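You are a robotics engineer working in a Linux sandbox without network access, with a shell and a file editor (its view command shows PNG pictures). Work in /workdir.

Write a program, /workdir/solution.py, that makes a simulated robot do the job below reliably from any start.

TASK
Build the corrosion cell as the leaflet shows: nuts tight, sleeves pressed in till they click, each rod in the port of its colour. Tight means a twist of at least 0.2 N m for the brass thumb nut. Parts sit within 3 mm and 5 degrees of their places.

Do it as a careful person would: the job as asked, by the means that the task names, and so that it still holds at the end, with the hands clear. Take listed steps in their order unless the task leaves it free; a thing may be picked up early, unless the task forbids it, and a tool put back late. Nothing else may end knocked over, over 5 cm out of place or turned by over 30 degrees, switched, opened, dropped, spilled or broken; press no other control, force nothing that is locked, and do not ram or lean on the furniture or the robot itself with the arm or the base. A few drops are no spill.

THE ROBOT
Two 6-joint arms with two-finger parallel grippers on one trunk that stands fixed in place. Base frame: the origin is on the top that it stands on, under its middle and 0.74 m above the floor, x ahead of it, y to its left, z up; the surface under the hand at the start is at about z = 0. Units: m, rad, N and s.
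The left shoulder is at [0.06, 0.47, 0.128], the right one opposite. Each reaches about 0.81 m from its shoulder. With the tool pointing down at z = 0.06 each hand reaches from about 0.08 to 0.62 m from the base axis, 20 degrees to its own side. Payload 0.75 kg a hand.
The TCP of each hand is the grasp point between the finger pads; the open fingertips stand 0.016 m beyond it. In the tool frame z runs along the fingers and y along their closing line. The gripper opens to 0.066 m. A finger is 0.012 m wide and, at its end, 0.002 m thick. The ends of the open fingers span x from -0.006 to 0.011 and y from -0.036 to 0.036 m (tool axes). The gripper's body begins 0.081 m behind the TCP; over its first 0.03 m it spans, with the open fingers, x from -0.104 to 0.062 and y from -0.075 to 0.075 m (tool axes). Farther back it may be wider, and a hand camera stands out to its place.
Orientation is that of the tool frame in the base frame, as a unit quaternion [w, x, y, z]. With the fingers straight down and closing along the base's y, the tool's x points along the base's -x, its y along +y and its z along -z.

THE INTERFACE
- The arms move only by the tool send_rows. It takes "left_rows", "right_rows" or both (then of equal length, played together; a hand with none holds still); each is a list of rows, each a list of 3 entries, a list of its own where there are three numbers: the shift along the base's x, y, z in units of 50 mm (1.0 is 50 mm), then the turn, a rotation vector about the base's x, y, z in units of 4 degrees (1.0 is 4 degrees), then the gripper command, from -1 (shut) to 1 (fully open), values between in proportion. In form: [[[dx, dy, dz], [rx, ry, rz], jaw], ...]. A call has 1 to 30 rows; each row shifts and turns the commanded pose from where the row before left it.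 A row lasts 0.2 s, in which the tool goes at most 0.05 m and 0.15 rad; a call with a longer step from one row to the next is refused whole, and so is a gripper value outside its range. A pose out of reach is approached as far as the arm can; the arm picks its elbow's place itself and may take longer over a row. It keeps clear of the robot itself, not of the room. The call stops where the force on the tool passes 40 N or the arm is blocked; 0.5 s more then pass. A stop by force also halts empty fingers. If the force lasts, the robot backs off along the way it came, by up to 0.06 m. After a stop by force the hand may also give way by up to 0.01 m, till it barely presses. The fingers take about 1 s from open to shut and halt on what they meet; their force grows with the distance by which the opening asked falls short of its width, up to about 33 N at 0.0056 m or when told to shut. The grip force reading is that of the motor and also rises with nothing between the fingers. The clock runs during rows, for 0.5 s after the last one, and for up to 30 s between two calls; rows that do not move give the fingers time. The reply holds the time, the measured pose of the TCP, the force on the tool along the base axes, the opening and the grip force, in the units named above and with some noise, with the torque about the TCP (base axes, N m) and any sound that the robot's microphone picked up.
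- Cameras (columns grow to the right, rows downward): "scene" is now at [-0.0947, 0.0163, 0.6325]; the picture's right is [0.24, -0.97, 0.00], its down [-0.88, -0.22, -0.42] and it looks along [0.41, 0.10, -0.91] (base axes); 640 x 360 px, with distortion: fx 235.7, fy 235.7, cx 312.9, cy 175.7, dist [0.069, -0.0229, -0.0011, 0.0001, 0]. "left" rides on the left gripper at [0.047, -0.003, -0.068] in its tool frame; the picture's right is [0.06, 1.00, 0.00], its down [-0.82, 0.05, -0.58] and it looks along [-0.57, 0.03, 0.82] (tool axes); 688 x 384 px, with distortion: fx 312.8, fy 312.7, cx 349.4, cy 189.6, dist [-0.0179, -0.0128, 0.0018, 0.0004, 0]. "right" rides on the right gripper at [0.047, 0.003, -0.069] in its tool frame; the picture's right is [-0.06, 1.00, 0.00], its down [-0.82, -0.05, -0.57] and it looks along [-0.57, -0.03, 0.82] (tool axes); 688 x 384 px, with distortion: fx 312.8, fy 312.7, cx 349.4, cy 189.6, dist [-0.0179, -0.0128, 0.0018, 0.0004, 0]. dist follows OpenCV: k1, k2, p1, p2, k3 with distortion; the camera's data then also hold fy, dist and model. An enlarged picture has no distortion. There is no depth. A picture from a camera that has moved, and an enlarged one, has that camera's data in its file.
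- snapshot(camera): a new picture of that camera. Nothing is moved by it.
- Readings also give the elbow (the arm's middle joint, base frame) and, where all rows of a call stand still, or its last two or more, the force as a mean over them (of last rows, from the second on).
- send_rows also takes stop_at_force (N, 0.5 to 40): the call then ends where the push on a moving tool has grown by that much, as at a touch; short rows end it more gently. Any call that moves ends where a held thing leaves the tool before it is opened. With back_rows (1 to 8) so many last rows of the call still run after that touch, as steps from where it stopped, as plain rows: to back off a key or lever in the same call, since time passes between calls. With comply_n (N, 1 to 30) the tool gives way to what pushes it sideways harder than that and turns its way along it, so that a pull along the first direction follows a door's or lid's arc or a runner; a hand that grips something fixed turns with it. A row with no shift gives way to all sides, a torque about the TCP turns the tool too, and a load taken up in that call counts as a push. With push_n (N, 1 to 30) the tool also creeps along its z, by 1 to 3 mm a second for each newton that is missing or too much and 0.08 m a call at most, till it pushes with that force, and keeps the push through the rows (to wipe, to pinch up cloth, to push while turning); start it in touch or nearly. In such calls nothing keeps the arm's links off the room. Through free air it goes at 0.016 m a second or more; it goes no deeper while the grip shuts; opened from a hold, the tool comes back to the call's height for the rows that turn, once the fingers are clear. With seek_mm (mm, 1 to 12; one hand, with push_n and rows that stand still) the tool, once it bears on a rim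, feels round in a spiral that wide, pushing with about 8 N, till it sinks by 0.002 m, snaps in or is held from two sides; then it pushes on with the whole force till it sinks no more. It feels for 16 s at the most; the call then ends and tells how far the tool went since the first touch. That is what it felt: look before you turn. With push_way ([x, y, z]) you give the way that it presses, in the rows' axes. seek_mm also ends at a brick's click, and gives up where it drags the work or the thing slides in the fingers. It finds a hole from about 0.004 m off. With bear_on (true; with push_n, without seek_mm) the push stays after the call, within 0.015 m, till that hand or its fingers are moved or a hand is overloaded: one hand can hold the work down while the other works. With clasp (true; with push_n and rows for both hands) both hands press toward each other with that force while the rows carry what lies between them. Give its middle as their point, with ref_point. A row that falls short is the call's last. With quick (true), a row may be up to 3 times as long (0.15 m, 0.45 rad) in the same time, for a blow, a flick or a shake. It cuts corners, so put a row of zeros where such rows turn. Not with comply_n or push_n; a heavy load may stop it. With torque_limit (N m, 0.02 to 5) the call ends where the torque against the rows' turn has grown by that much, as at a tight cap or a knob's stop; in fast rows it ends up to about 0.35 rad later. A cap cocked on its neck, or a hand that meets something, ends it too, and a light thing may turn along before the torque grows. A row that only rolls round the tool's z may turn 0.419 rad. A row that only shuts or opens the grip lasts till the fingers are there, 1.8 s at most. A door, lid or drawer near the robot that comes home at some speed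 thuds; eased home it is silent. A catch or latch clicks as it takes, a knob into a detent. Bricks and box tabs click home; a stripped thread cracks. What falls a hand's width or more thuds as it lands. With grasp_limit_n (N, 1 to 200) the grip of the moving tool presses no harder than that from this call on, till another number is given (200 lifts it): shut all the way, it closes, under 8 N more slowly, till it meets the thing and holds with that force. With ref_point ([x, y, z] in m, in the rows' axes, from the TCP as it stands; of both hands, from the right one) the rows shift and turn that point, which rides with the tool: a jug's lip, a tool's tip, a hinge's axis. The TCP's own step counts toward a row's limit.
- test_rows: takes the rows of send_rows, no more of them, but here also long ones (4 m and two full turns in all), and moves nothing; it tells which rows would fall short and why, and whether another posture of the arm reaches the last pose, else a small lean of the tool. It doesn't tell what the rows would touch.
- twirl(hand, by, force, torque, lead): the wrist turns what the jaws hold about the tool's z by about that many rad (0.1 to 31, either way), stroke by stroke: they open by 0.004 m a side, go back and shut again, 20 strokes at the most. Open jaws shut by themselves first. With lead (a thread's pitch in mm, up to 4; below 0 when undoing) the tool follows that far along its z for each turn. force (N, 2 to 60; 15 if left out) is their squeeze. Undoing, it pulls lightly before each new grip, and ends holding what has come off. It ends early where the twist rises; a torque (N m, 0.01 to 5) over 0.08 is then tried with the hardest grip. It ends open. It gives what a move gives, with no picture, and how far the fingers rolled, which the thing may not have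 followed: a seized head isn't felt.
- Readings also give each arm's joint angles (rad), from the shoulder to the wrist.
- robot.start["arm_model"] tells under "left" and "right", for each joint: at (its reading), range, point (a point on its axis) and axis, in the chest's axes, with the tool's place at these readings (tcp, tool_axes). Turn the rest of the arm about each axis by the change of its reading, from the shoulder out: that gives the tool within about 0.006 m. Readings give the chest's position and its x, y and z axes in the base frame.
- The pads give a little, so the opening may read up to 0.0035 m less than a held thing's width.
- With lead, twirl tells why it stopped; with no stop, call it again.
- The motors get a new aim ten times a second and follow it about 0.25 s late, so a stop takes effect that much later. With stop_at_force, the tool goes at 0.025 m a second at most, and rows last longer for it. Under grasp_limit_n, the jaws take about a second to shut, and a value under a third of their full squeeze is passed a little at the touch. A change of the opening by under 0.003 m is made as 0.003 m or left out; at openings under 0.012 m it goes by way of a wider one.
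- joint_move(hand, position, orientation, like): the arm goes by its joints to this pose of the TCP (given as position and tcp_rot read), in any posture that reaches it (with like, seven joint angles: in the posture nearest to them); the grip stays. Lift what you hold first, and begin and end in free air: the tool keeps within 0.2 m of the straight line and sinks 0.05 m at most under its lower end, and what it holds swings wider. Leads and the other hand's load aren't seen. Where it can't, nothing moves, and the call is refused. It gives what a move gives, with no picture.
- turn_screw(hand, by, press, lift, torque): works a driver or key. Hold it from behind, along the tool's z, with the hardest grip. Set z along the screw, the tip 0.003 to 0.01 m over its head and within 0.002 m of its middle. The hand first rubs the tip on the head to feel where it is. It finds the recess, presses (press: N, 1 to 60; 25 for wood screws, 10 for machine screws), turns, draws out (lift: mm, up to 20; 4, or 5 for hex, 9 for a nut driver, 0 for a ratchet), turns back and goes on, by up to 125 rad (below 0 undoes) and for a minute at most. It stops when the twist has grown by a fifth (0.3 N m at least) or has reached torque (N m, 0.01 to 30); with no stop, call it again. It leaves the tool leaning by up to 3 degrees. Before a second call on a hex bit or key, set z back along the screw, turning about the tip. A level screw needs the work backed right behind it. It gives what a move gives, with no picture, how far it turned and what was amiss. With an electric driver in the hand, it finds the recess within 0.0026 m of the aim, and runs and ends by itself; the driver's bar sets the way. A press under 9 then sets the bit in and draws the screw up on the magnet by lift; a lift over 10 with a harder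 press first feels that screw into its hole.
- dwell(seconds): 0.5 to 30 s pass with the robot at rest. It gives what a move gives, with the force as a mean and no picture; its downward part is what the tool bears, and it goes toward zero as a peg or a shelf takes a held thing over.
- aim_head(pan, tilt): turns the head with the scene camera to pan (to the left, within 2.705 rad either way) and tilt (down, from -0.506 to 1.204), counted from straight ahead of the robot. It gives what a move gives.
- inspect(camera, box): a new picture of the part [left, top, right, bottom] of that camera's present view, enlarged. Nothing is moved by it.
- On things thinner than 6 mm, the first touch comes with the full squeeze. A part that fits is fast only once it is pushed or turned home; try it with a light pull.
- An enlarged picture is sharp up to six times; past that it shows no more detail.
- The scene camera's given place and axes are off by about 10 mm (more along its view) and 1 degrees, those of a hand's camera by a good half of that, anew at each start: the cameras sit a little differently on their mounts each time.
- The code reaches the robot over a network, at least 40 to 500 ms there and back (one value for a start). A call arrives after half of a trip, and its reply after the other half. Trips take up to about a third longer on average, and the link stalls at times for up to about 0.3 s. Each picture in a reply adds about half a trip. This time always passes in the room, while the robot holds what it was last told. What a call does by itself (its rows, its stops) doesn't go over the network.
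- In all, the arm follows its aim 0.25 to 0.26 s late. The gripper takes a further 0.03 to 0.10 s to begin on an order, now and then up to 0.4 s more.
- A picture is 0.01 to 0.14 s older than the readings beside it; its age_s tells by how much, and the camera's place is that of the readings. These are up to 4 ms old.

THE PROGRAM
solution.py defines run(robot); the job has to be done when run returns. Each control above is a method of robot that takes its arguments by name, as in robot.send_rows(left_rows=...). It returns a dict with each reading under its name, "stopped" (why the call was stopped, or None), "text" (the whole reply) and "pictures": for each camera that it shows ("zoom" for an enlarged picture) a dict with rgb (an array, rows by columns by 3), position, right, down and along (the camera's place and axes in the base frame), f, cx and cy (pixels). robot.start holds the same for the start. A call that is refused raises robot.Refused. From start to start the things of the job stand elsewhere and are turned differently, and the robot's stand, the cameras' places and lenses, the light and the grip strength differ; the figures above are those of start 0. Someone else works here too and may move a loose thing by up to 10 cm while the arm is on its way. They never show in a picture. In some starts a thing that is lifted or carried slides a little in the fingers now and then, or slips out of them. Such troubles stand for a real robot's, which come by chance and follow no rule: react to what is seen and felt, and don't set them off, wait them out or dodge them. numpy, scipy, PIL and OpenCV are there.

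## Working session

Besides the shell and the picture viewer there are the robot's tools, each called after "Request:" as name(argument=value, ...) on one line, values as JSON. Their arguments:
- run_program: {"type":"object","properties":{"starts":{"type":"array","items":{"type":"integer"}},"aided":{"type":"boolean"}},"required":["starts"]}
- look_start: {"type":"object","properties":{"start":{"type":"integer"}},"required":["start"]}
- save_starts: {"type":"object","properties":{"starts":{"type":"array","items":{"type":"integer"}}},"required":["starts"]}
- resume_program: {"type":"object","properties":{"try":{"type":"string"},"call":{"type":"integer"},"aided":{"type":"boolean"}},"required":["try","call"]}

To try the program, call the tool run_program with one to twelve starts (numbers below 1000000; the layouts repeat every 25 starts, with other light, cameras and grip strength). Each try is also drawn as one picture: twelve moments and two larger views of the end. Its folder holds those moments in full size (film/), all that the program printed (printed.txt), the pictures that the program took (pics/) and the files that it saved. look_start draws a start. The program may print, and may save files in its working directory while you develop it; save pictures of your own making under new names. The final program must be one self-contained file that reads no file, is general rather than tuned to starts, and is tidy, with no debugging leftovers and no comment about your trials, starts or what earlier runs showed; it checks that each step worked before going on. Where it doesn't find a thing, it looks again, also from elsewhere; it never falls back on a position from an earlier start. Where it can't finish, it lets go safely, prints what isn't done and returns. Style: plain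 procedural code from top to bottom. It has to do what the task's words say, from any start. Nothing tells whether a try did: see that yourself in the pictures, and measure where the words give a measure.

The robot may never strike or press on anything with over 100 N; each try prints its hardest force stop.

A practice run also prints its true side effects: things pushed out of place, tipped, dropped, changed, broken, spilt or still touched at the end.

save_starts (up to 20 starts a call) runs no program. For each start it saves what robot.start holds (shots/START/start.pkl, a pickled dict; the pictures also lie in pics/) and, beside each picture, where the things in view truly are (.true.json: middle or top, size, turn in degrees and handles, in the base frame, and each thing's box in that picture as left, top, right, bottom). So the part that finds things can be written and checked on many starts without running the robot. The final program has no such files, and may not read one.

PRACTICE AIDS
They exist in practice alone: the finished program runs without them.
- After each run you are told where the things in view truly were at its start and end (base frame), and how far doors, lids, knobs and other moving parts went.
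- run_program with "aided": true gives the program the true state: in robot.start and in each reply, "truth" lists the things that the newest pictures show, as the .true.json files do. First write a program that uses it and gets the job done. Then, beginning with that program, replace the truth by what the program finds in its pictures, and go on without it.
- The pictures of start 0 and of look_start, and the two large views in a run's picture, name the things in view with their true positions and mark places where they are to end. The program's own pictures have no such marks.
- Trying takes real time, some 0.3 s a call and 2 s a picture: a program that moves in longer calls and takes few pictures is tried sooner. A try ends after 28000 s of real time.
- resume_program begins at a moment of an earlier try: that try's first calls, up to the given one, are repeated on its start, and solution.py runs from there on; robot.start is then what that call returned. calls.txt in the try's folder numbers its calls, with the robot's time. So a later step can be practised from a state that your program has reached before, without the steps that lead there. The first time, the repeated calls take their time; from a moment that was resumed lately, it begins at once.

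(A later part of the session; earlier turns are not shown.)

```bash
cd /workdir && cat src/a_geometry.py src/b_parts.py
```

```text
"""Builds the corrosion cell: jar, gasket, lid, thumb nuts, port sleeves and rods.

The scene camera finds the parts roughly. Each hand camera is calibrated against
its own fingers and a large part, and then measures every part and every seat by
fitting a model of its edges. Poses are 4 x 4 matrices in the base frame.
"""
import math

import cv2
import numpy as np
from scipy.optimize import linear_sum_assignment
from scipy.spatial.transform import Rotation

MM = 0.001
DEG = math.pi / 180
UP = np.array([0.0, 0.0, 1.0])


# ---------------------------------------------------------------- poses

def rot_y(a):
    c, s = math.cos(a), math.sin(a)
    return np.array([[c, 0, s], [0, 1, 0], [-s, 0, c]])


def rot_z(a):
    c, s = math.cos(a), math.sin(a)
    return np.array([[c, -s, 0], [s, c, 0], [0, 0, 1]])


def rot_exp(w):
    return cv2.Rodrigues(np.array(w, float))[0]


def rot_log(R):
    return Rotation.from_matrix(R).as_rotvec()


def pose(p=(0, 0, 0), R=None):
    T = np.eye(4)
    T[:3, 3] = p
    if R is not None:
        T[:3, :3] = R
    return T


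def inverse(T):
    return pose(-T[:3, :3].T @ T[:3, 3], T[:3, :3].T)


def apply(T, points):
    return np.asarray(points) @ T[:3, :3].T + T[:3, 3]


def shifted(T, d):
    return pose(T[:3, 3] + d, T[:3, :3])


def raised(T, height):
    return shifted(T, height * UP)


def nudged(T, x):
    """T shifted by x[:3] and turned by x[3:] in its own axes."""
    return T @ pose(x[:3], rot_exp(x[3:6]))


def difference(A, B):
    """The nudge that takes pose A to pose B."""
    D = inverse(A) @ B
    return np.r_[D[:3, 3], rot_log(D[:3, :3])]


def upright(x, y, z=0.0, yaw=0.0):
    return pose((x, y, z), rot_z(yaw))


def yaw_of(T):
    return math.atan2(T[1, 0] - T[0, 1], T[0, 0] + T[1, 1])


def tilt_of(T):
    return math.acos(min(1.0, max(-1.0, T[2, 2])))


def wrap(a):
    return (a + math.pi) % (2 * math.pi) - math.pi


def polar(radius, angle):
    return radius * math.cos(angle), radius * math.sin(angle)


def length(v):
    return float(np.linalg.norm(v))


def apart(A, B):
    """Level distance between two poses."""
    return length(A[:2, 3] - B[:2, 3])


# ---------------------------------------------------------------- the arms

SHOULDER = {"left": np.array([0.06, 0.47, 0.128]), "right": np.array([0.06, -0.47, 0.128])}
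UPPER_ARM = np.array([0.05955, 0.0, 0.3])
FOREARM = 0.3
HAND = 0.1997
JOINT_LOW = np.array([-3.0, -1.78, 0.23, -2.0, 0.25, -3.0])
JOINT_HIGH = np.array([3.0, 1.19, 2.75, 2.0, 2.17, 3.0])
RAIL = [(x, y, -0.078) for x in (-0.029, 0.029) for y in (-0.075, 0.0, 0.075)]
KEEP_OUT = 0.116        # the robot does not bring the gripper's rail nearer than this to the arm's base
CAMERA_MOUNT = {
    side: pose((0.047, -0.0027 * s, -0.0688), rot_z(-3.44 * DEG * s) @ rot_y(-0.6125) @ rot_z(math.pi / 2))
    for side, s in (("left", 1), ("right", -1))}


def forward(side, q):
    R = rot_z(q[0]) @ rot_y(q[1])
    p = SHOULDER[side] + R @ UPPER_ARM
    R = R @ rot_y(q[2])
    p = p + R[:, 2] * FOREARM
    R = R @ rot_z(q[3]) @ rot_y(q[4]) @ rot_z(q[5])
    return pose(p + R[:, 2] * HAND, R)


def backward(side, T):
    """Joint angles for a tool pose, elbow up; None beyond the arm's length."""
    w = T[:3, 3] - T[:3, 2] * HAND - SHOULDER[side]
    upper, crook = length(UPPER_ARM), math.atan2(UPPER_ARM[0], UPPER_ARM[2])
    c = (w @ w - upper ** 2 - FOREARM ** 2) / (2 * upper * FOREARM)
    if abs(c) > 1:
        return None
    bend = math.acos(c)
    waist = math.atan2(w[1], w[0])
    lean = math.atan2(math.hypot(w[0], w[1]), w[2]) - math.atan2(FOREARM * math.sin(bend), upper + FOREARM * c)
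    M = (rot_z(waist) @ rot_y(lean + bend)).T @ T[:3, :3]
    return np.array([waist, lean - crook, bend + crook, math.atan2(M[1, 2], M[0, 2]),
                     math.acos(min(1.0, max(-1.0, M[2, 2]))), math.atan2(M[2, 1], -M[2, 0])])


def tool_axes(heading, pitch=0.0):
    """Fingers down, the camera looking toward heading; with pitch the fingertips lead that way."""
    return rot_z(heading) @ rot_y(math.pi - pitch)


def bearing(side, p):
    return math.atan2(p[1] - SHOULDER[side][1], p[0] - SHOULDER[side][0])


# ---------------------------------------------------------------- the parts
# Sizes in mm, from the middle of each part's foot.

STUDS = [polar(65, a * DEG) for a in (0, 125, -125)]
PORTS = [("green", (0, 0, 28.2))] + [
    (colour, polar(33, a * DEG) + (10.0,))
    for colour, a in (("red", 72), ("red", 288), ("yellow", 216), ("blue", 144), ("purple", 0))]
JAR_SEAT, GASKET_SEAT, LID_SEAT, NUT_SEAT, ROD_SEAT = 9, 83, 94, 104, 31
SPIGOT = 9
KEYED = ("stand", "lid")
RACK_DEPTH = 36 * MM
RACK_SLOTS = (np.arange(6) - 2.5) * 46 * MM


def part_model(rims, flanks, solids, tubes=None, faint=6.0):
    """Edges to be seen, and tubes (x, y, z0, z1, outer radius, inner radius) to keep clear of."""
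    tubes = [s + (-99,) for s in solids] if tubes is None else tubes
    rims, flanks, solids, tubes = ([tuple(v * MM for v in e) for e in es] for es in (rims, flanks, solids, tubes))
    return {"rims": rims, "flanks": flanks, "solids": solids, "tubes": np.array(tubes), "faint": faint,
            "middle": float(np.mean([r[2] for r in rims])), "top": max(t[3] for t in tubes),
            "radius": max(math.hypot(t[0], t[1]) + t[4] for t in tubes)}


def rod_kind(colour):
    return "long rod" if colour == "green" else "rod"


def rod_model(shaft):
    return part_model([(0, 0, shaft + 23.8, 7.9), (0, 0, shaft + 0.2, 7.9), (0, 0, 3.6, 3.95)],
                      [(0, 0, shaft + 1, shaft + 23, 8), (0, 0, 5, shaft - 2, 4)],
                      [(0, 0, 3, shaft, 3.9), (0, 0, shaft, shaft + 24, 7.9), (0, 0, shaft + 24, shaft + 34, 2.5)])


MODELS = {
    "stand": part_model([(0, 0, 15.4, 77.4), (0, 0, 15.4, 52)] + [(x, y, 120, 3) for x, y in STUDS],
                        [(x, y, 22, 116, 3.95) for x, y in STUDS],
                        [(0, 0, 0, 15.4, 77.4)] + [(x, y, 0, 119, 3.95) for x, y in STUDS], faint=5.0),
    "jar": part_model([(0, 0, 81.5, 50), (0, 0, 81.5, 47.1), (0, 0, 0.3, 50), (0, 0, 3, 47.1)],
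                      [(0, 0, 5, 78, 50)], [], [(0, 0, 0, 82, 50, 47), (0, 0, 0, 3, 50, -99)], faint=2.5),
    "gasket": part_model([(0, 0, 10.9, 55.8), (0, 0, 10.9, 43.8)], [], [], [(0, 0, 0, 11, 56, 44)]),
    "lid": part_model([(0, 0, 10, 78.1), (0, 0, 28.2, 13.7)] + [(x, y, 10, 13.83) for _, (x, y, _) in PORTS[1:]]
                      + [(x, y, 9.5, 4.5) for x, y in STUDS], [],
                      [(0, 0, 0, 9.5, 78), (0, 0, 0, 28.2, 13.9)]),
    "nut": part_model([(0, 0, 16, 13.0), (0, 0, 15.2, 4.3), (0, 0, 4.5, 13.5)], [(0, 0, 5.5, 14.5, 13.5)],
                      [(0, 0, 4.5, 15, 13.0), (0, 0, 0, 4.5, 8)], [(0, 0, 0, 16, 13.8, -99)]),
    "sleeve": part_model([(0, 0, 22.4, 10.45), (0, 0, 22.1, 4.3), (0, 0, 9.3, 10.45), (0, 0, 0.5, 6.7)],
                         [(0, 0, 10, 21.5, 10.5), (0, 0, 3, 8, 7)], [(0, 0, 9, 22.4, 10.35), (0, 0, 1.5, 9, 6.9)]),
    "rod": rod_model(89),
    "long rod": rod_model(107),
}

# How each part is handled: the height of the pinch on the part, how far the fingertips reach past it,
# its distance from the part's axis, the width there, the opening before, and how far the part is lifted;
# then the heights over its seat at which it arrives, at which it enters and at which it comes to rest.
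HANDLING = {
    kind: dict(zip(("height", "depth", "aside", "width", "opening", "lift", "rise", "entry", "rest"), np.array(mm) * MM))
    for kind, mm in {
        "jar": (70, 10, 48.5, 3, 24, 40, 128, 6.4, 0), "gasket": (6.5, 4, 50, 12, 26, 40, 54, 8, 0),
        "lid": (20.5, 6, 0, 28, 44, 40, 50, 26, 0), "nut": (11, 6, 0, 27, 42, 40, 52, 16, 7.5),
        "sleeve": (17, 5, 0, 21, 35, 40, 52, 9, 1), "rod": (106, 7, 0, 16, 28, 55, 101, 87, 0),
        "long rod": (123, 8, 0, 16, 28, 55, 119, 105, 0)}.items()}


def new_things():
    """Everything on the bench. A thing's pose is None till it is found, its seat till it is part of the cell."""
    kinds = ["leaflet", "rack", "stand", "jar", "gasket", "lid"] + ["nut"] * len(STUDS) + ["sleeve"] * len(PORTS)
    things = [{"kind": kind, "name": kind} for kind in kinds]
    things += [{"kind": rod_kind(colour), "name": colour + " rod", "colour": colour} for colour, _ in PORTS]
    return [dict(thing, pose=None, doubt=0.035, seat=np.eye(4) if thing["kind"] == "stand" else None,
                 fast=False, tried=[]) for thing in things]


def loose(things, kind):
    """The things of a kind that are not yet part of the cell."""
    return [thing for thing in things if kind in thing["kind"] and thing["seat"] is None]


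def the(things, kind):
    return next(thing for thing in things if thing["kind"] == kind)


def cell_mark(things):
    """The part by which the cell is best seen."""
    return the(things, "stand" if loose(things, "lid") else "lid")


def set_pose(things, part, T):
    """Gives a part a new pose, or None; the parts of the cell move as one."""
    part["pose"] = T
    if part["seat"] is not None:
        for thing in things:
            if thing["seat"] is not None:
                thing["pose"] = None if T is None else T @ inverse(part["seat"]) @ thing["seat"]


# ---------------------------------------------------------------- keeping clear

FULL_OPENING = 66 * MM
TIP = np.array([2.5, 0.0, 16.0]) * MM
FINGER_EDGES = np.array([[(7.5, 1.73, 16), (14.91, 17.79, -20)], [(7.5, -0.08, 16), (-2.5, -0.08, 16)],
                         [(-2.5, -0.08, 16), (-18.71, 4.6, -30)]]) * MM
ROBOT_FEET = [(0, 0, 0, 0.03, 0.055, -1), (0, 0, 0, 0.13, 0.045, -1)] + [
    (x, y, 0, top, radius, -1) for x, y, _ in SHOULDER.values() for top, radius in ((0.02, 0.112), (0.16, 0.062))]
MAST = (pose((-0.08, 0, 0.36), rot_y(-0.31)), (0.035, 0.035, 0.3))


def finger_section(h):
    """Least and most x and y of a shut finger, h mm behind its tip."""
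    return -2.5 - 0.352 * h, 7.5 + 0.21 * h + 0.4 * max(0, h - 48), 0.1 * h, min(1.7 + 0.446 * h, 14 + 0.13 * h)


def lattice(x0, x1, y0, y1, z0, z1, step):
    axes = [np.linspace(a, b, int(math.ceil((b - a) / step)) + 1) for a, b in ((x0, x1), (y0, y1), (z0, z1))]
    return np.stack(np.meshgrid(*axes), -1).reshape(-1, 3)


def padded(points, margin):
    return np.c_[points, np.full(len(points), margin)] * MM


FINGER_POINTS = np.vstack([padded(lattice(*finger_section(h), 16 - h, 16 - h, 5 + 0.1 * h), 0.06 * h)
                           for h in (0, 5, 11, 18, 26, 35, 45, 55, 66, 78)])
BODY_POINTS = np.vstack([
    padded(lattice(-18, 18, -68, 68, -84, -71, 13), 11), padded(lattice(-20, 10, -12, 12, -190, -100, 30), 24),
    padded(lattice(34, 54, 0, 0, -79, -79, 10), 18), padded(lattice(-92, -48, -12, 12, -122, -106, 24), 21)])


def hand_points(opening):
    """Balls (x, y, z, radius) that cover the gripper, in the tool's frame."""
    finger = FINGER_POINTS + (0, opening / 2, 0, 0)
    return np.vstack([finger, finger * (1, -1, 1, 1), BODY_POINTS])


def load_points(kind, grip):
    """Balls that cover a part held at this pose in the tool's frame."""
    points = []
    for x, y, z0, z1, radius, _ in MODELS[kind]["tubes"]:
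        a = np.linspace(0, 2 * math.pi, 24 if radius > 0.02 else 6, endpoint=False)
        for z in np.linspace(z0, z1, 2 + int((z1 - z0) / 0.015)):
            points.append(np.c_[x + radius * np.cos(a), y + radius * np.sin(a), np.full(len(a), z)])
    points = apply(grip, np.vstack(points))
    return np.c_[points, np.full(len(points), 0.005)]


def obstacles(things, without=()):
    """Upright tubes and boxes (pose, half sizes) for the robot's own stand and the things on the bench."""
    tubes, boxes = list(ROBOT_FEET), [MAST]
    for thing in things:
        T, pad = thing["pose"], thing["doubt"]
        if any(thing is other for other in without) or T is None:
            continue
        if thing["kind"] == "leaflet":
            boxes.append((T @ pose((0.088, 0, 0.125), rot_y(0.548)), np.add((0.012, 0.22, 0.158), pad)))
            boxes.append((T @ pose((0.14, 0, 0.04)), np.add((0.08, 0.21, 0.05), pad)))
        elif thing["kind"] == "rack":
            boxes.append((T @ pose((0, 0, 0.02)), (0.021 + pad, 0.139 + pad, 0.023)))
        else:
            for x, y, z0, z1, outer, inner in MODELS[thing["kind"]]["tubes"]:
                low, high = apply(T, [(x, y, z0), (x, y, z1)])
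                if tilt_of(T) < 0.3:
                    tubes.append((*(low[:2] + high[:2]) / 2, low[2], high[2] + pad / 3, outer + pad, inner - pad))
                else:
                    boxes.append((pose((low + high) / 2, T[:3, :3]), (outer, outer, (z1 - z0) / 2)))
    return np.array(tubes), boxes


def distances(points, around):
    """Distance from each point to the nearest obstacle, the bench's top included."""
    tubes, boxes = around
    r = np.hypot(points[:, :1] - tubes[:, 0], points[:, 1:2] - tubes[:, 1])
    a = np.maximum(r - tubes[:, 4], tubes[:, 5] - r)
    b = np.maximum(points[:, 2:3] - tubes[:, 3], tubes[:, 2] - points[:, 2:3])
    nearest = np.where((a > 0) & (b > 0), np.hypot(a, b), np.maximum(a, b)).min(1)
    for T, half in boxes:
        e = abs((points - T[:3, 3]) @ T[:3, :3]) - half
        nearest = np.minimum(nearest, np.linalg.norm(np.maximum(e, 0), axis=1) + np.minimum(e.max(1), 0))
    return nearest


def clearance(side, q, T, balls, around):
    """The least gap between the obstacles and the forearm at q or the balls of the hand at T."""
    R = rot_z(q[0]) @ rot_y(q[1])
    elbow = SHOULDER[side] + R @ UPPER_ARM
    forearm = elbow + np.outer((0, 0.1, 0.15, 0.2, 0.25, 0.3), (R @ rot_y(q[2]))[:, 2])
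    points = np.vstack([apply(T, balls[:, :3]), forearm])
    radii = np.r_[balls[:, 3], np.full(len(forearm), 0.042)]
    over_bench = (points[:, 2] - radii + np.where(radii < 0.003, 0.006, 0)).min()
    return min(over_bench, (distances(points, around) - radii).min())
```

```bash
cd /workdir && cat src/d_motion.py
```

```text
# ---------------------------------------------------------------- moving

ENCODER_STEP = 2 * math.pi / 4096
DITHER = (1.6, -1.4, 1.2, -1.0, 0.8, -0.5, 0.0)
SHOULDER_JOINT = np.eye(6)[1]
SMALL_PARTS = 0.018         # a route keeps above this height, for parts that have not been seen


class Trouble(Exception):
    """A step did not work out as planned."""


def new_arm(robot, side, things):
    arm = {"robot": robot, "side": side, "things": things, "opening": FULL_OPENING, "load": None, "grip": None,
           "base": np.eye(4), "offsets": np.zeros(6), "mount": CAMERA_MOUNT[side], "fingers": CAMERA_MOUNT[side],
           "sightings": [], "bias": np.zeros(6), "heard": "", "parked": False}
    take_reply(arm, robot.start)
    lose_command(arm)
    return arm


def take_reply(arm, reply):
    side = arm["side"]
    q = np.array(reply[side + "_joint angles"])[[0, 1, 3, 4, 5, 6]]
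    arm["q"] = np.round(q / ENCODER_STEP) * ENCODER_STEP * ((-1, 1, 1, -1, 1, -1) if side == "left" else 1)
    arm["width"] = reply[side + "_gripper_width"]
    arm["force"] = np.array(reply[side + "_ft_force"])
    arm["heard"] += " ".join(line for line in reply["text"].splitlines() if "heard" in line)
    arm["reply"] = reply
    return reply


def hand_at(arm, q=None):
    """Where the hand truly is at these joint readings (the latest, if none are given)."""
    return arm["base"] @ forward(arm["side"], (arm["q"] if q is None else q) + arm["offsets"])


def camera_at(arm, q=None):
    return hand_at(arm, q) @ arm["mount"]


def joints_for(arm, T):
    """The joint readings that put the hand at T; None if the arm cannot take them."""
    q = backward(arm["side"], inverse(arm["base"]) @ T)
    if q is None or (q < JOINT_LOW).any() or (q > JOINT_HIGH).any():
        return None
    rail = apply(T, RAIL) - SHOULDER[arm["side"]]
    if ((np.hypot(rail[:, 0], rail[:, 1]) < KEEP_OUT) & (rail[:, 2] < 0.05)).any():
        return None
    return q - arm["offsets"]


def need_joints(arm, T):
    q = joints_for(arm, T)
    if q is None:
        raise Trouble("a pose is out of the %s arm's reach" % arm["side"])
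    return q


def strain(q):
    """How awkward a posture is: nearly stretched, twisted or close to a joint's end."""
    return (6 * max(0, 0.8 - q[2]) ** 2 + 25 * max(0, 0.56 - q[2]) + 0.3 * q[3] ** 2 + 0.02 * q[5] ** 2
            + 8 * max(0, abs(q[5]) - 2.8) + 8 * max(0, q[4] - 2.05) + 3 * max(0, 0.6 - q[4])
            + 6 * max(0, q[2] - 2.65) + 4 * max(0, -1.3 - q[1]))


def leverage(q):
    """The lever, in m, with which the arm's weight bears on its shoulder."""
    return (rot_y(q[1]) @ UPPER_ARM)[0] + 0.62 * FOREARM * math.sin(q[1] + q[2])


def friction(q):
    """How far each joint trails its command, in rad."""
    return np.array([2.5, 3.3 + 35 * abs(leverage(q)), 8, 3.3, 4.5, 2]) * 0.001


def command_for(arm, q):
    """The pose to command so that the sagging joints come to rest at q."""
    return forward(arm["side"], q - arm["bias"] - np.array([0, 68 * leverage(q) - 2, 6, 0, 2.5, 0]) * 0.001)


def lose_command(arm):
    """After a stop the arm holds about the pose that it stood in, but its command is not known exactly."""
    arm["aim"], arm["command"], arm["sure"] = arm["q"].copy(), command_for(arm, arm["q"]), False


def regain_command(arm):
    """Sets the commanded pose outright, in free air."""
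    side, arm["bias"] = arm["side"], np.zeros(6)
    T = command_for(arm, arm["aim"])
    x, y, z, w = Rotation.from_matrix(T[:3, :3]).as_quat().tolist()
    try:
        reply = arm["robot"].joint_move(hand=side, position=T[:3, 3].tolist(), orientation=[w, x, y, z],
                                        like=list(arm["reply"][side + "_joint angles"]))
        arm["sure"] = not take_reply(arm, reply)["stopped"]
    except arm["robot"].Refused:
        pass
    arm["command"] = T


def rows_between(poses, opening):
    """Rows that lead through these poses."""
    rows, jaw = [], float(np.clip(2 * opening / FULL_OPENING - 1, -1, 1))
    for A, B in zip(poses, poses[1:]):
        shift, turn = B[:3, 3] - A[:3, 3], rot_log(B[:3, :3] @ A[:3, :3].T)
        rolls = length(shift) < 1e-9 and length(np.cross(turn, A[:3, 2])) < 1e-9
        n = max(1, math.ceil(max(length(shift) / 0.048, length(turn) / (0.41 if rolls else 0.145))))
        rows += [[np.round(shift / n / 0.05, 7).tolist(), np.round(turn / n / (4 * DEG), 7).tolist(), jaw]] * n
    return rows


def play(arm, path, **options):
    """Runs the joints through a path, a row for each step. Returns why it stopped, or None."""
    commands = [arm["command"]] + [command_for(arm, q) for q in path]
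    rows, arm["parked"] = rows_between(commands, arm["opening"]), False
    for i in range(0, len(rows), 30):
        reply = take_reply(arm, arm["robot"].send_rows(**{arm["side"] + "_rows": rows[i:i + 30]}, **options))
        if reply["stopped"] or "push_n" in options or "out of reach" in reply["text"]:
            lose_command(arm)
            return reply["stopped"]
    arm["aim"], arm["command"] = np.array(path[-1]), commands[-1]
    return None


def play_freely(arm, path):
    stopped = play(arm, path)
    if stopped:
        raise Trouble("the %s arm was stopped on its way: %s" % (arm["side"], stopped))


def set_opening(arm, opening, **options):
    arm["opening"] = opening
    return play(arm, [arm["aim"]], **options)


def shut(arm, force=200):
    set_opening(arm, 0.0, grasp_limit_n=force)


def roll(arm, to, step=0.4, **options):
    """Turns the last joint alone."""
    start = arm["aim"][5]
    angles = np.linspace(start, to, 1 + math.ceil(abs(to - start) / step + 1e-6))
    return play(arm, [np.r_[arm["aim"][:5], a] for a in angles], **options)


def learn_sag(arm, gain):
    """Takes over a share of the gap between the joints' readings and what the command should give."""
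    gap = gain * (arm["q"] - arm["aim"])
    arm["aim"], arm["bias"] = arm["aim"] + gap, arm["bias"] + gap


def against_friction(start, path):
    """The path with each joint led by its friction while it moves, and centred again at the end."""
    steps = np.diff(np.vstack([start] + list(path)), axis=0)
    lead = friction(path[-1]) * np.tanh(steps * len(path) / 0.002)
    return list(np.array(path) + lead) + [path[-1] + lead[-1], path[-1]]


def straight_path(arm, A, B, step):
    shift, turn = B[:3, 3] - A[:3, 3], rot_log(B[:3, :3] @ A[:3, :3].T)
    n = max(1, math.ceil(max(length(shift) / step, length(turn) / (step * 5))))
    return [need_joints(arm, pose(A[:3, 3] + shift * t, rot_exp(turn * t) @ A[:3, :3]))
            for t in np.arange(1, n + 1) / n]


def glide(arm, T, step=0.012):
    """Moves the hand straight to T."""
    play_freely(arm, against_friction(arm["aim"], straight_path(arm, hand_at(arm, arm["aim"]), T, step)))


def lift(arm, height):
    """Raises the hand from where it stands: straight while the arm reaches, and the rest at the shoulder."""
    T = hand_at(arm)
    straight = next(h for h in np.linspace(height, 0, 9) if h == 0 or joints_for(arm, raised(T, h)) is not None)
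    if straight > 0:
        glide(arm, raised(T, straight), 0.01)
    if straight < height:
        play_freely(arm, [arm["aim"] - SHOULDER_JOINT * (height - straight) * t for t in (0.7, 1.4, 2.1)])


def settle(arm, T, level=1.0 * MM, height=1.5 * MM, tries=4):
    """Corrects the hand till it reads as being at T."""
    for attempt in range(tries):
        error = hand_at(arm)[:3, 3] - T[:3, 3]
        if length(error[:2]) < level and abs(error[2]) < height:
            return
        learn_sag(arm, 0.9 if attempt == 0 else 0.6)
        glide(arm, T)


def balls_of(arm):
    balls = hand_points(max(arm["opening"], arm["width"]))
    return balls if arm["load"] is None else np.vstack([balls, load_points(arm["load"]["kind"], arm["grip"])])


def route(arm, goal):
    """Joint waypoints to the goal that keep clear of everything, by way of raised poses where needed."""
    side, start, balls = arm["side"], arm["aim"], balls_of(arm)
    tubes, boxes = obstacles(arm["things"], [arm["load"]])
    around = np.vstack([tubes, (0, 0, -1, SMALL_PARTS, 9, -1)]), boxes
    gap = lambda q: clearance(side, q, hand_at(arm, q), balls, around)
    ends = [(hand_at(arm, q)[:3, 3], min(gap(q), 0.015) - 0.002) for q in (start, goal)]

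    def is_clear(a, b):
        n = 2 + int(length((b - a) * (0.6, 0.6, 0.45, 0.2, 0.22, 0.11)) / 0.012)
        for t in sorted(np.arange(1, n + 1) / n, key=lambda t: (t * 7.3) % 1):
            q = a + (b - a) * t
            p = hand_at(arm, q)[:3, 3]
            if gap(q) < min([0.022] + [g + 0.15 * max(0, length(p - e) - 0.02) for e, g in ends]):
                return False
        return True

    def lifts(q):
        """Postures above q: straight up while the arm reaches, then drawn back at the shoulder."""
        chains, T = [[q]], hand_at(arm, q)
        for height in (0.04, 0.08, 0.13, 0.19, 0.26):
            up = joints_for(arm, raised(T, height))
            last = chains[-1][-1]
            if up is None or up[2] < 0.45 or abs(up - last).max() > 0.8:
                up = last + (0, -0.12, 0, 0, min(0.1, max(0, 2.12 - last[4])), 0)
            chains.append(chains[-1] + [up])
        return chains

    ups, downs, known = lifts(start), lifts(goal), {}
    for i, j in sorted(np.ndindex(6, 6), key=lambda ij: (sum(ij), abs(ij[0] - ij[1]))):
        way = ups[i] + downs[j][::-1]
        legs = [("across", i, j)] + [("up", k) for k in range(i)] + [("down", k) for k in range(j)]
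        pairs = [(ups[i][-1], downs[j][-1])] + list(zip(ups[i], ups[i][1:])) + list(zip(downs[j], downs[j][1:]))
        if all(known[leg] if leg in known else known.setdefault(leg, is_clear(*pair)) for leg, pair in zip(legs, pairs)):
            return way
    raise Trouble("the %s arm finds no clear way" % side)


def travel_joints(arm, goal):
    """Goes to a posture by a clear route, easing in and out."""
    way = np.array(route(arm, goal))
    marks = [0.0]
    for a, b in zip(way, way[1:]):
        A, B = forward(arm["side"], a), forward(arm["side"], b)
        marks.append(marks[-1] + max(1e-6, length(B[:3, 3] - A[:3, 3]) / 0.04, abs(b - a).max() / 0.14))
    n = math.ceil(marks[-1] * (1.0 if arm["load"] is None else 1.3)) + 3
    pace = np.minimum(1.0, np.minimum(np.arange(1, n + 1), np.arange(n, 0, -1)) / 3)
    at = np.cumsum(pace) / pace.sum() * marks[-1]
    path = np.stack([np.interp(at, marks, way[:, j]) for j in range(6)], 1)
    shake = [goal + (friction(goal) + 0.0015) * a for a in DITHER[2:]]
    if arm["sure"]:
        play_freely(arm, list(path[:-1]) + shake)
    else:
        play_freely(arm, path)
        regain_command(arm)
        play_freely(arm, shake)
    learn_sag(arm, 0.8)


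def travel(arm, T):
    park(arm["other"])
    travel_joints(arm, need_joints(arm, T))


def park(arm):
    """Lifts the arm out of the other's way and of the scene camera's view."""
    if not arm["parked"]:
        travel_joints(arm, np.array([0.55 if arm["side"] == "left" else -0.55, -0.35, 1.5, 0.0, 1.75, 0.0]))
        arm["parked"] = True
```

```bash
cd /workdir && cat src/g_handle.py
```

```text
# ---------------------------------------------------------------- measuring a part

def measure(arm, part, radius, view=None):
    """Finds a standing part within a radius of where it is thought to be. Returns its pose, or None."""
    kind = part["kind"]
    view = view or look(arm, extent(kind, part["pose"], radius))
    if arm["load"] is not None:
        arm["load"]["pose"] = hand_at(arm) @ arm["grip"]
    lean = 0.02 if "rod" in kind else 0.01 if kind == "lid" else UPRIGHT
    others = screens(arm["things"], part) + ([([(0, 0, 0, RACK_DEPTH, 0.02)], part["pose"])] if "rod" in kind else [])
    doubt = [0.003, 0.003, 0.0015, lean, lean, 0.05 if kind in KEYED else 0]
    T, share, _ = search_model(view, MODELS[kind], part["pose"], radius, doubt, others)[0]
    note('measure',part['name'],dbg(view,kind,(kind,T),others=others,T=T,guess=part['pose']),fmt(T),'%.2f'%share,'was',fmt(part['pose']),tru(kind,T))
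    if share < (0.3 if kind in SURE else 0.45):
        return None
    return T if "rod" in kind else upright(*T[:3, 3], yaw_of(T))


def locate(arm, part, radius, view=None):
    """Measures a part anew; one that is not there counts as lost."""
    set_pose(arm["things"], part, measure(arm, part, radius, view))
    if part["pose"] is None:
        raise Trouble("the %s is not where it was" % part["name"])


def see_load(arm):
    """Measures how the held part sits in the fingers."""
    kind = arm["load"]["kind"]
    view = look(arm, extent(kind, hand_at(arm) @ arm["grip"], 0.008))
    hand, model = hand_at(arm), MODELS[kind]
    pinch = hand @ pose((0, 0, 0.008))
    part = inverse(pinch) @ hand @ arm["grip"]

    def edges_of(T, view):
        points, tangents, _ = outline(model, T @ part, view)
        return apply(part, points), tangents @ part[:3, :3].T

    doubt = [0.002, 0.001, 0.002, 0.02, 0.05, 0.03 if model["radius"] > 0.02 else 0]
    fits = [fit_edges([view], edges_of, nudged(pinch, np.array(x)), doubt, 0.003, model["faint"])
            for x in [(0,) * 6, (0, 0, 0.003, 0, 0, 0), (0, 0, 0, 0, 0.04, 0), (0, 0, 0, 0, -0.04, 0)]]
    T, share, _ = max(fits, key=lambda fit: fit[1])
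    note('load',kind,dbg(view,'load_'+kind,(kind,T@part),T=T@part,hand=hand,grip=arm['grip'],width=arm['width']),'%.2f'%share,difference(pinch,T)*[1e3,1e3,1e3,57.3,57.3,57.3],fmt(T@part),tru(kind,T@part))
    if share > (0.3 if kind in SURE else 0.4):
        arm["grip"] = inverse(hand) @ T @ part


# ---------------------------------------------------------------- choosing grips

HOVER = 0.045       # how far from a part the hand stops to look at it
LOOSE = 0.007       # how far the fingers open to let go
HEADINGS = np.arange(36) * 10 * DEG


def grasp_pose(kind, T, heading, pitch, way=1):
    """The hand's pose on a part at T; for a ring, way tells which side of it is pinched."""
    grip, R = HANDLING[kind], tool_axes(heading, pitch)
    pinch = apply(T, (0, 0, grip["height"])) + way * grip["aside"] * R[:, 1]
    return pose(pinch - R @ (0 if kind == "nut" else 2 * MM, 0, TIP[2] - grip["depth"]), R)


def backed_off(T, distance):
    return shifted(T, -distance * T[:3, 2])


def pose_cost(arm, poses, opening, around, least=1.5 * MM):
    """How awkward or tight it is to move the hand between these poses; infinite if it cannot be done."""
    postures = [joints_for(arm, T) for T in poses]
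    if any(q is None for q in postures) or np.ptp(postures, axis=0).max() > 1.2:
        return math.inf
    balls = hand_points(opening)
    gap = min(clearance(arm["side"], q, T, balls, around) for q, T in zip(postures, poses))
    return math.inf if gap < least else max(map(strain, postures)) + 0.01 / min(gap - least + 0.0025, 0.03)


def pick_cost(arm, kind, T, around):
    grip = HANDLING[kind]
    return pose_cost(arm, [T, backed_off(T, HOVER), raised(T, grip["lift"])], grip["opening"], around)


def place_cost(arm, kind, T, around):
    grip = HANDLING[kind]
    return pose_cost(arm, [T, raised(T, grip["rise"])], grip["width"] + LOOSE, around, -0.5 * MM)


def plan_grasp(arms, part, seat):
    """The best arm, and heading, pitch and way, to take a part such that it can then be put on its seat."""
    kind, turn = part["kind"], yaw_of(seat) - yaw_of(part["pose"])
    around, liked = obstacles(arms[0]["things"], [part]), 15 * DEG if "rod" in kind else 0.0
    best = (math.inf, None, None)
    for pitch in sorted(np.arange(-2, 10) * 5 * DEG, key=lambda pitch: abs(pitch - liked - 0.01)):
        extra = 3 * abs(pitch - liked) + 12 * max(0, pitch - 20 * DEG)
        for arm in arms if extra + 0.6 < best[0] else ():
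            for way in (1, -1) if HANDLING[kind]["aside"] else (1,):
                places = np.array([place_cost(arm, kind, grasp_pose(kind, seat, h + turn, pitch, way), around)
                                   for h in HEADINGS])
                for heading, place in zip(HEADINGS, places if kind in KEYED else [places.min()] * len(places)):
                    if extra + place < best[0]:
                        T = grasp_pose(kind, part["pose"], heading, pitch, way)
                        tried = sum(side == arm["side"] and abs(wrap(h - heading)) < 0.5 for side, h in part["tried"])
                        cost = extra + place + pick_cost(arm, kind, T, around) + 0.7 * tried
                        best = (cost, arm, (heading, pitch, way)) if cost < best[0] else best
    return best


def turned_to_suit(arm, seat):
    """The seat, turned about its axis as suits the arm best unless the held part is keyed."""
    part, around = arm["load"], obstacles(arm["things"], [arm["load"]])
    turns = [upright(0, 0, 0, turn) for turn in np.arange(1 if part["kind"] in KEYED else 72) * 5 * DEG]
    costs = [place_cost(arm, part["kind"], seat @ turn @ inverse(arm["grip"]), around) for turn in turns]
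    if min(costs) == math.inf:
        raise Trouble("the %s cannot be put in its place as it is held" % part["name"])
    return turns[int(np.argmin(costs))]


# ---------------------------------------------------------------- taking hold

def close_in(arm, T):
    """Brings the hand from its hover onto a pose."""
    glide(arm, backed_off(T, 0.025))
    glide(arm, T, 0.008)
    settle(arm, T, 1.2 * MM, 1.2 * MM)
    note('closed in',fmt(inverse(T)@hand_at(arm)))
    if length((hand_at(arm) - T)[:3, 3]) > 0.004:
        raise Trouble("the %s hand does not get to its place" % arm["side"])


def grips(arm, kind):
    return -0.0045 < arm["width"] - HANDLING[kind]["width"] < 0.003 and arm["width"] > 0.0018


def pick(arm, part, how):
    kind, grip = part["kind"], HANDLING[part["kind"]]
    arm["opening"] = grip["opening"]
    part["tried"].append((arm["side"], how[0]))
    travel(arm, backed_off(grasp_pose(kind, part["pose"], *how), HOVER))
    locate(arm, part, 0.012)
    close_in(arm, grasp_pose(kind, part["pose"], *how))
    locate(arm, part, 0.003)
    shut(arm)
    note('closed',arm['width'],arm['reply'][arm['side']+'_grip_force'])
    if not grips(arm, kind):
        raise Trouble("the %s was missed" % part["name"])
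    arm["load"], arm["grip"], part["home"] = part, inverse(hand_at(arm)) @ part["pose"], part["pose"]
    lift(arm, grip["lift"])
    learn_sag(arm, 1.0)
    if not grips(arm, kind):
        raise Trouble("the %s slipped out" % part["name"])
    see_load(arm)


# ---------------------------------------------------------------- putting down

def foot_at(arm, q=None):
    """The place of the held part's foot, or of the empty hand."""
    return (hand_at(arm, q) @ (np.eye(4) if arm["load"] is None else arm["grip"]))[:3, 3]


def dipped(arm, q, depth):
    """The posture q lowered at the shoulder alone, which moves things at its own height straight down."""
    return q + SHOULDER_JOINT * depth / length((foot_at(arm, q) - SHOULDER[arm["side"]])[:2])


def dip(arm, depth, step=0.003):
    """Lowers the hand at the shoulder alone."""
    start, n = arm["aim"].copy(), math.ceil(depth / step)
    start[1] = arm["q"][1]
    path = [dipped(arm, start, depth * t) for t in np.arange(n + 1) / n]
    play_freely(arm, [q + SHOULDER_JOINT * friction(start) for q in path + path[-1:]] + path[-1:])


def come_down(arm, goal):
    """Shakes the joints to the middle of their friction just above a posture, and lowers the shoulder onto it."""
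    band, above = friction(goal) + 0.0015, dipped(arm, goal, -0.004)
    play_freely(arm, [above + band * (a, -abs(a) - 0.5, a, a, a, a) for a in DITHER[2:]]
                + [goal + SHOULDER_JOINT * band] * 2 + [goal])


def line_up(arm, mouth):
    """Brings the held part to rest a little above the mouth of its seat, such that the shoulder can lower it in."""
    for attempt in range(8):
        come_down(arm, dipped(arm, need_joints(arm, mouth @ inverse(arm["grip"])), -0.005))
        if attempt == 0:
            see_load(arm)
        else:
            look(arm)
        height = foot_at(arm)[2] - mouth[2, 3]
        miss = (foot_at(arm, dipped(arm, arm["q"], height)) - mouth[:3, 3])[:2]
        note('line_up',miss*1e3,'%.1f'%(height*1e3),(arm['q']-arm['aim'])*1e3)
        if length(miss) < (0.45 + 0.08 * attempt) * MM and height > 0.5 * MM:
            return
        learn_sag(arm, 0.8 if attempt == 0 else 0.4)


def sink(arm, T):
    """Lowers the hand straight toward T, against whatever it meets."""
    play_freely(arm, against_friction(arm["aim"], straight_path(arm, hand_at(arm, arm["aim"]), T, 0.005)))
    note('sink',(hand_at(arm)[:3,3]-T[:3,3])*1e3,arm['force'],arm['width'])


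def lower(arm, seat, entry, rest):
    """Lowers the held part into a seat that it enters at one height and comes to rest in at another."""
    height = lambda: foot_at(arm)[2] - seat[2, 3]
    mouth, first = raised(seat, entry), min(entry - rest, 0.01)
    for _ in range(3):
        glide(arm, raised(mouth, 0.01) @ inverse(arm["grip"]))
        line_up(arm, mouth)
        dip(arm, height() - entry + first + 0.001)
        note('dipped to %.1f of %.1f'%(height()*1e3,entry*1e3),(foot_at(arm)-seat[:3,3])*1e3,arm['force'])
        if height() > entry - 0.6 * first:
            dip(arm, 0.007)
            note('dipped more to %.1f'%(height()*1e3),(foot_at(arm)-seat[:3,3])*1e3,arm['force'])
        if height() < entry - 0.55 * first:
            break
    else:
        raise Trouble("the %s does not enter its seat" % arm["load"]["name"])
    for beyond in (0.002, 0.006, 0.011):
        if height() > rest + 1.2 * MM:
            sink(arm, raised(seat, rest - beyond) @ inverse(arm["grip"]))
    note('lowered to %.1f'%(height()*1e3),(foot_at(arm)-seat[:3,3])*1e3)
    if height() > rest + 3.5 * MM:
        raise Trouble("the %s sticks above its seat" % arm["load"]["name"])


def let_go(arm):
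    part = arm["load"]
    part["pose"] = hand_at(arm) @ arm["grip"]
    glide(arm, hand_at(arm))
    set_opening(arm, HANDLING[part["kind"]]["width"] + LOOSE)
    arm["load"] = None
    lift(arm, 0.05)


def set_down(arm, place):
    """Stands the held part on the bench, or a rod in its slot of the rack."""
    part = arm["load"]
    place = upright(*place[:3, 3], yaw_of(place))
    travel(arm, raised(place, HANDLING[part["kind"]]["lift"]) @ inverse(arm["grip"]))
    lower(arm, place, RACK_DEPTH if "rod" in part["kind"] else 0.005, 0.0)
    let_go(arm)
    part["pose"] = place


def back_off(arm):
    """Frees a hand after trouble: it puts back what it still holds, and rises."""
    part = arm["load"]
    if part is not None and not grips(arm, part["kind"]):
        part["pose"] = arm["load"] = None
    if arm["load"] is not None:
        lift(arm, HANDLING[part["kind"]]["rise"] if foot_at(arm)[2] < 0.13 else 0.02)
        see_load(arm)
        set_down(arm, part["home"])
    elif not arm["parked"]:
        set_opening(arm, min(FULL_OPENING, max(arm["opening"], arm["width"] + LOOSE)))
        lift(arm, 0.05)
```

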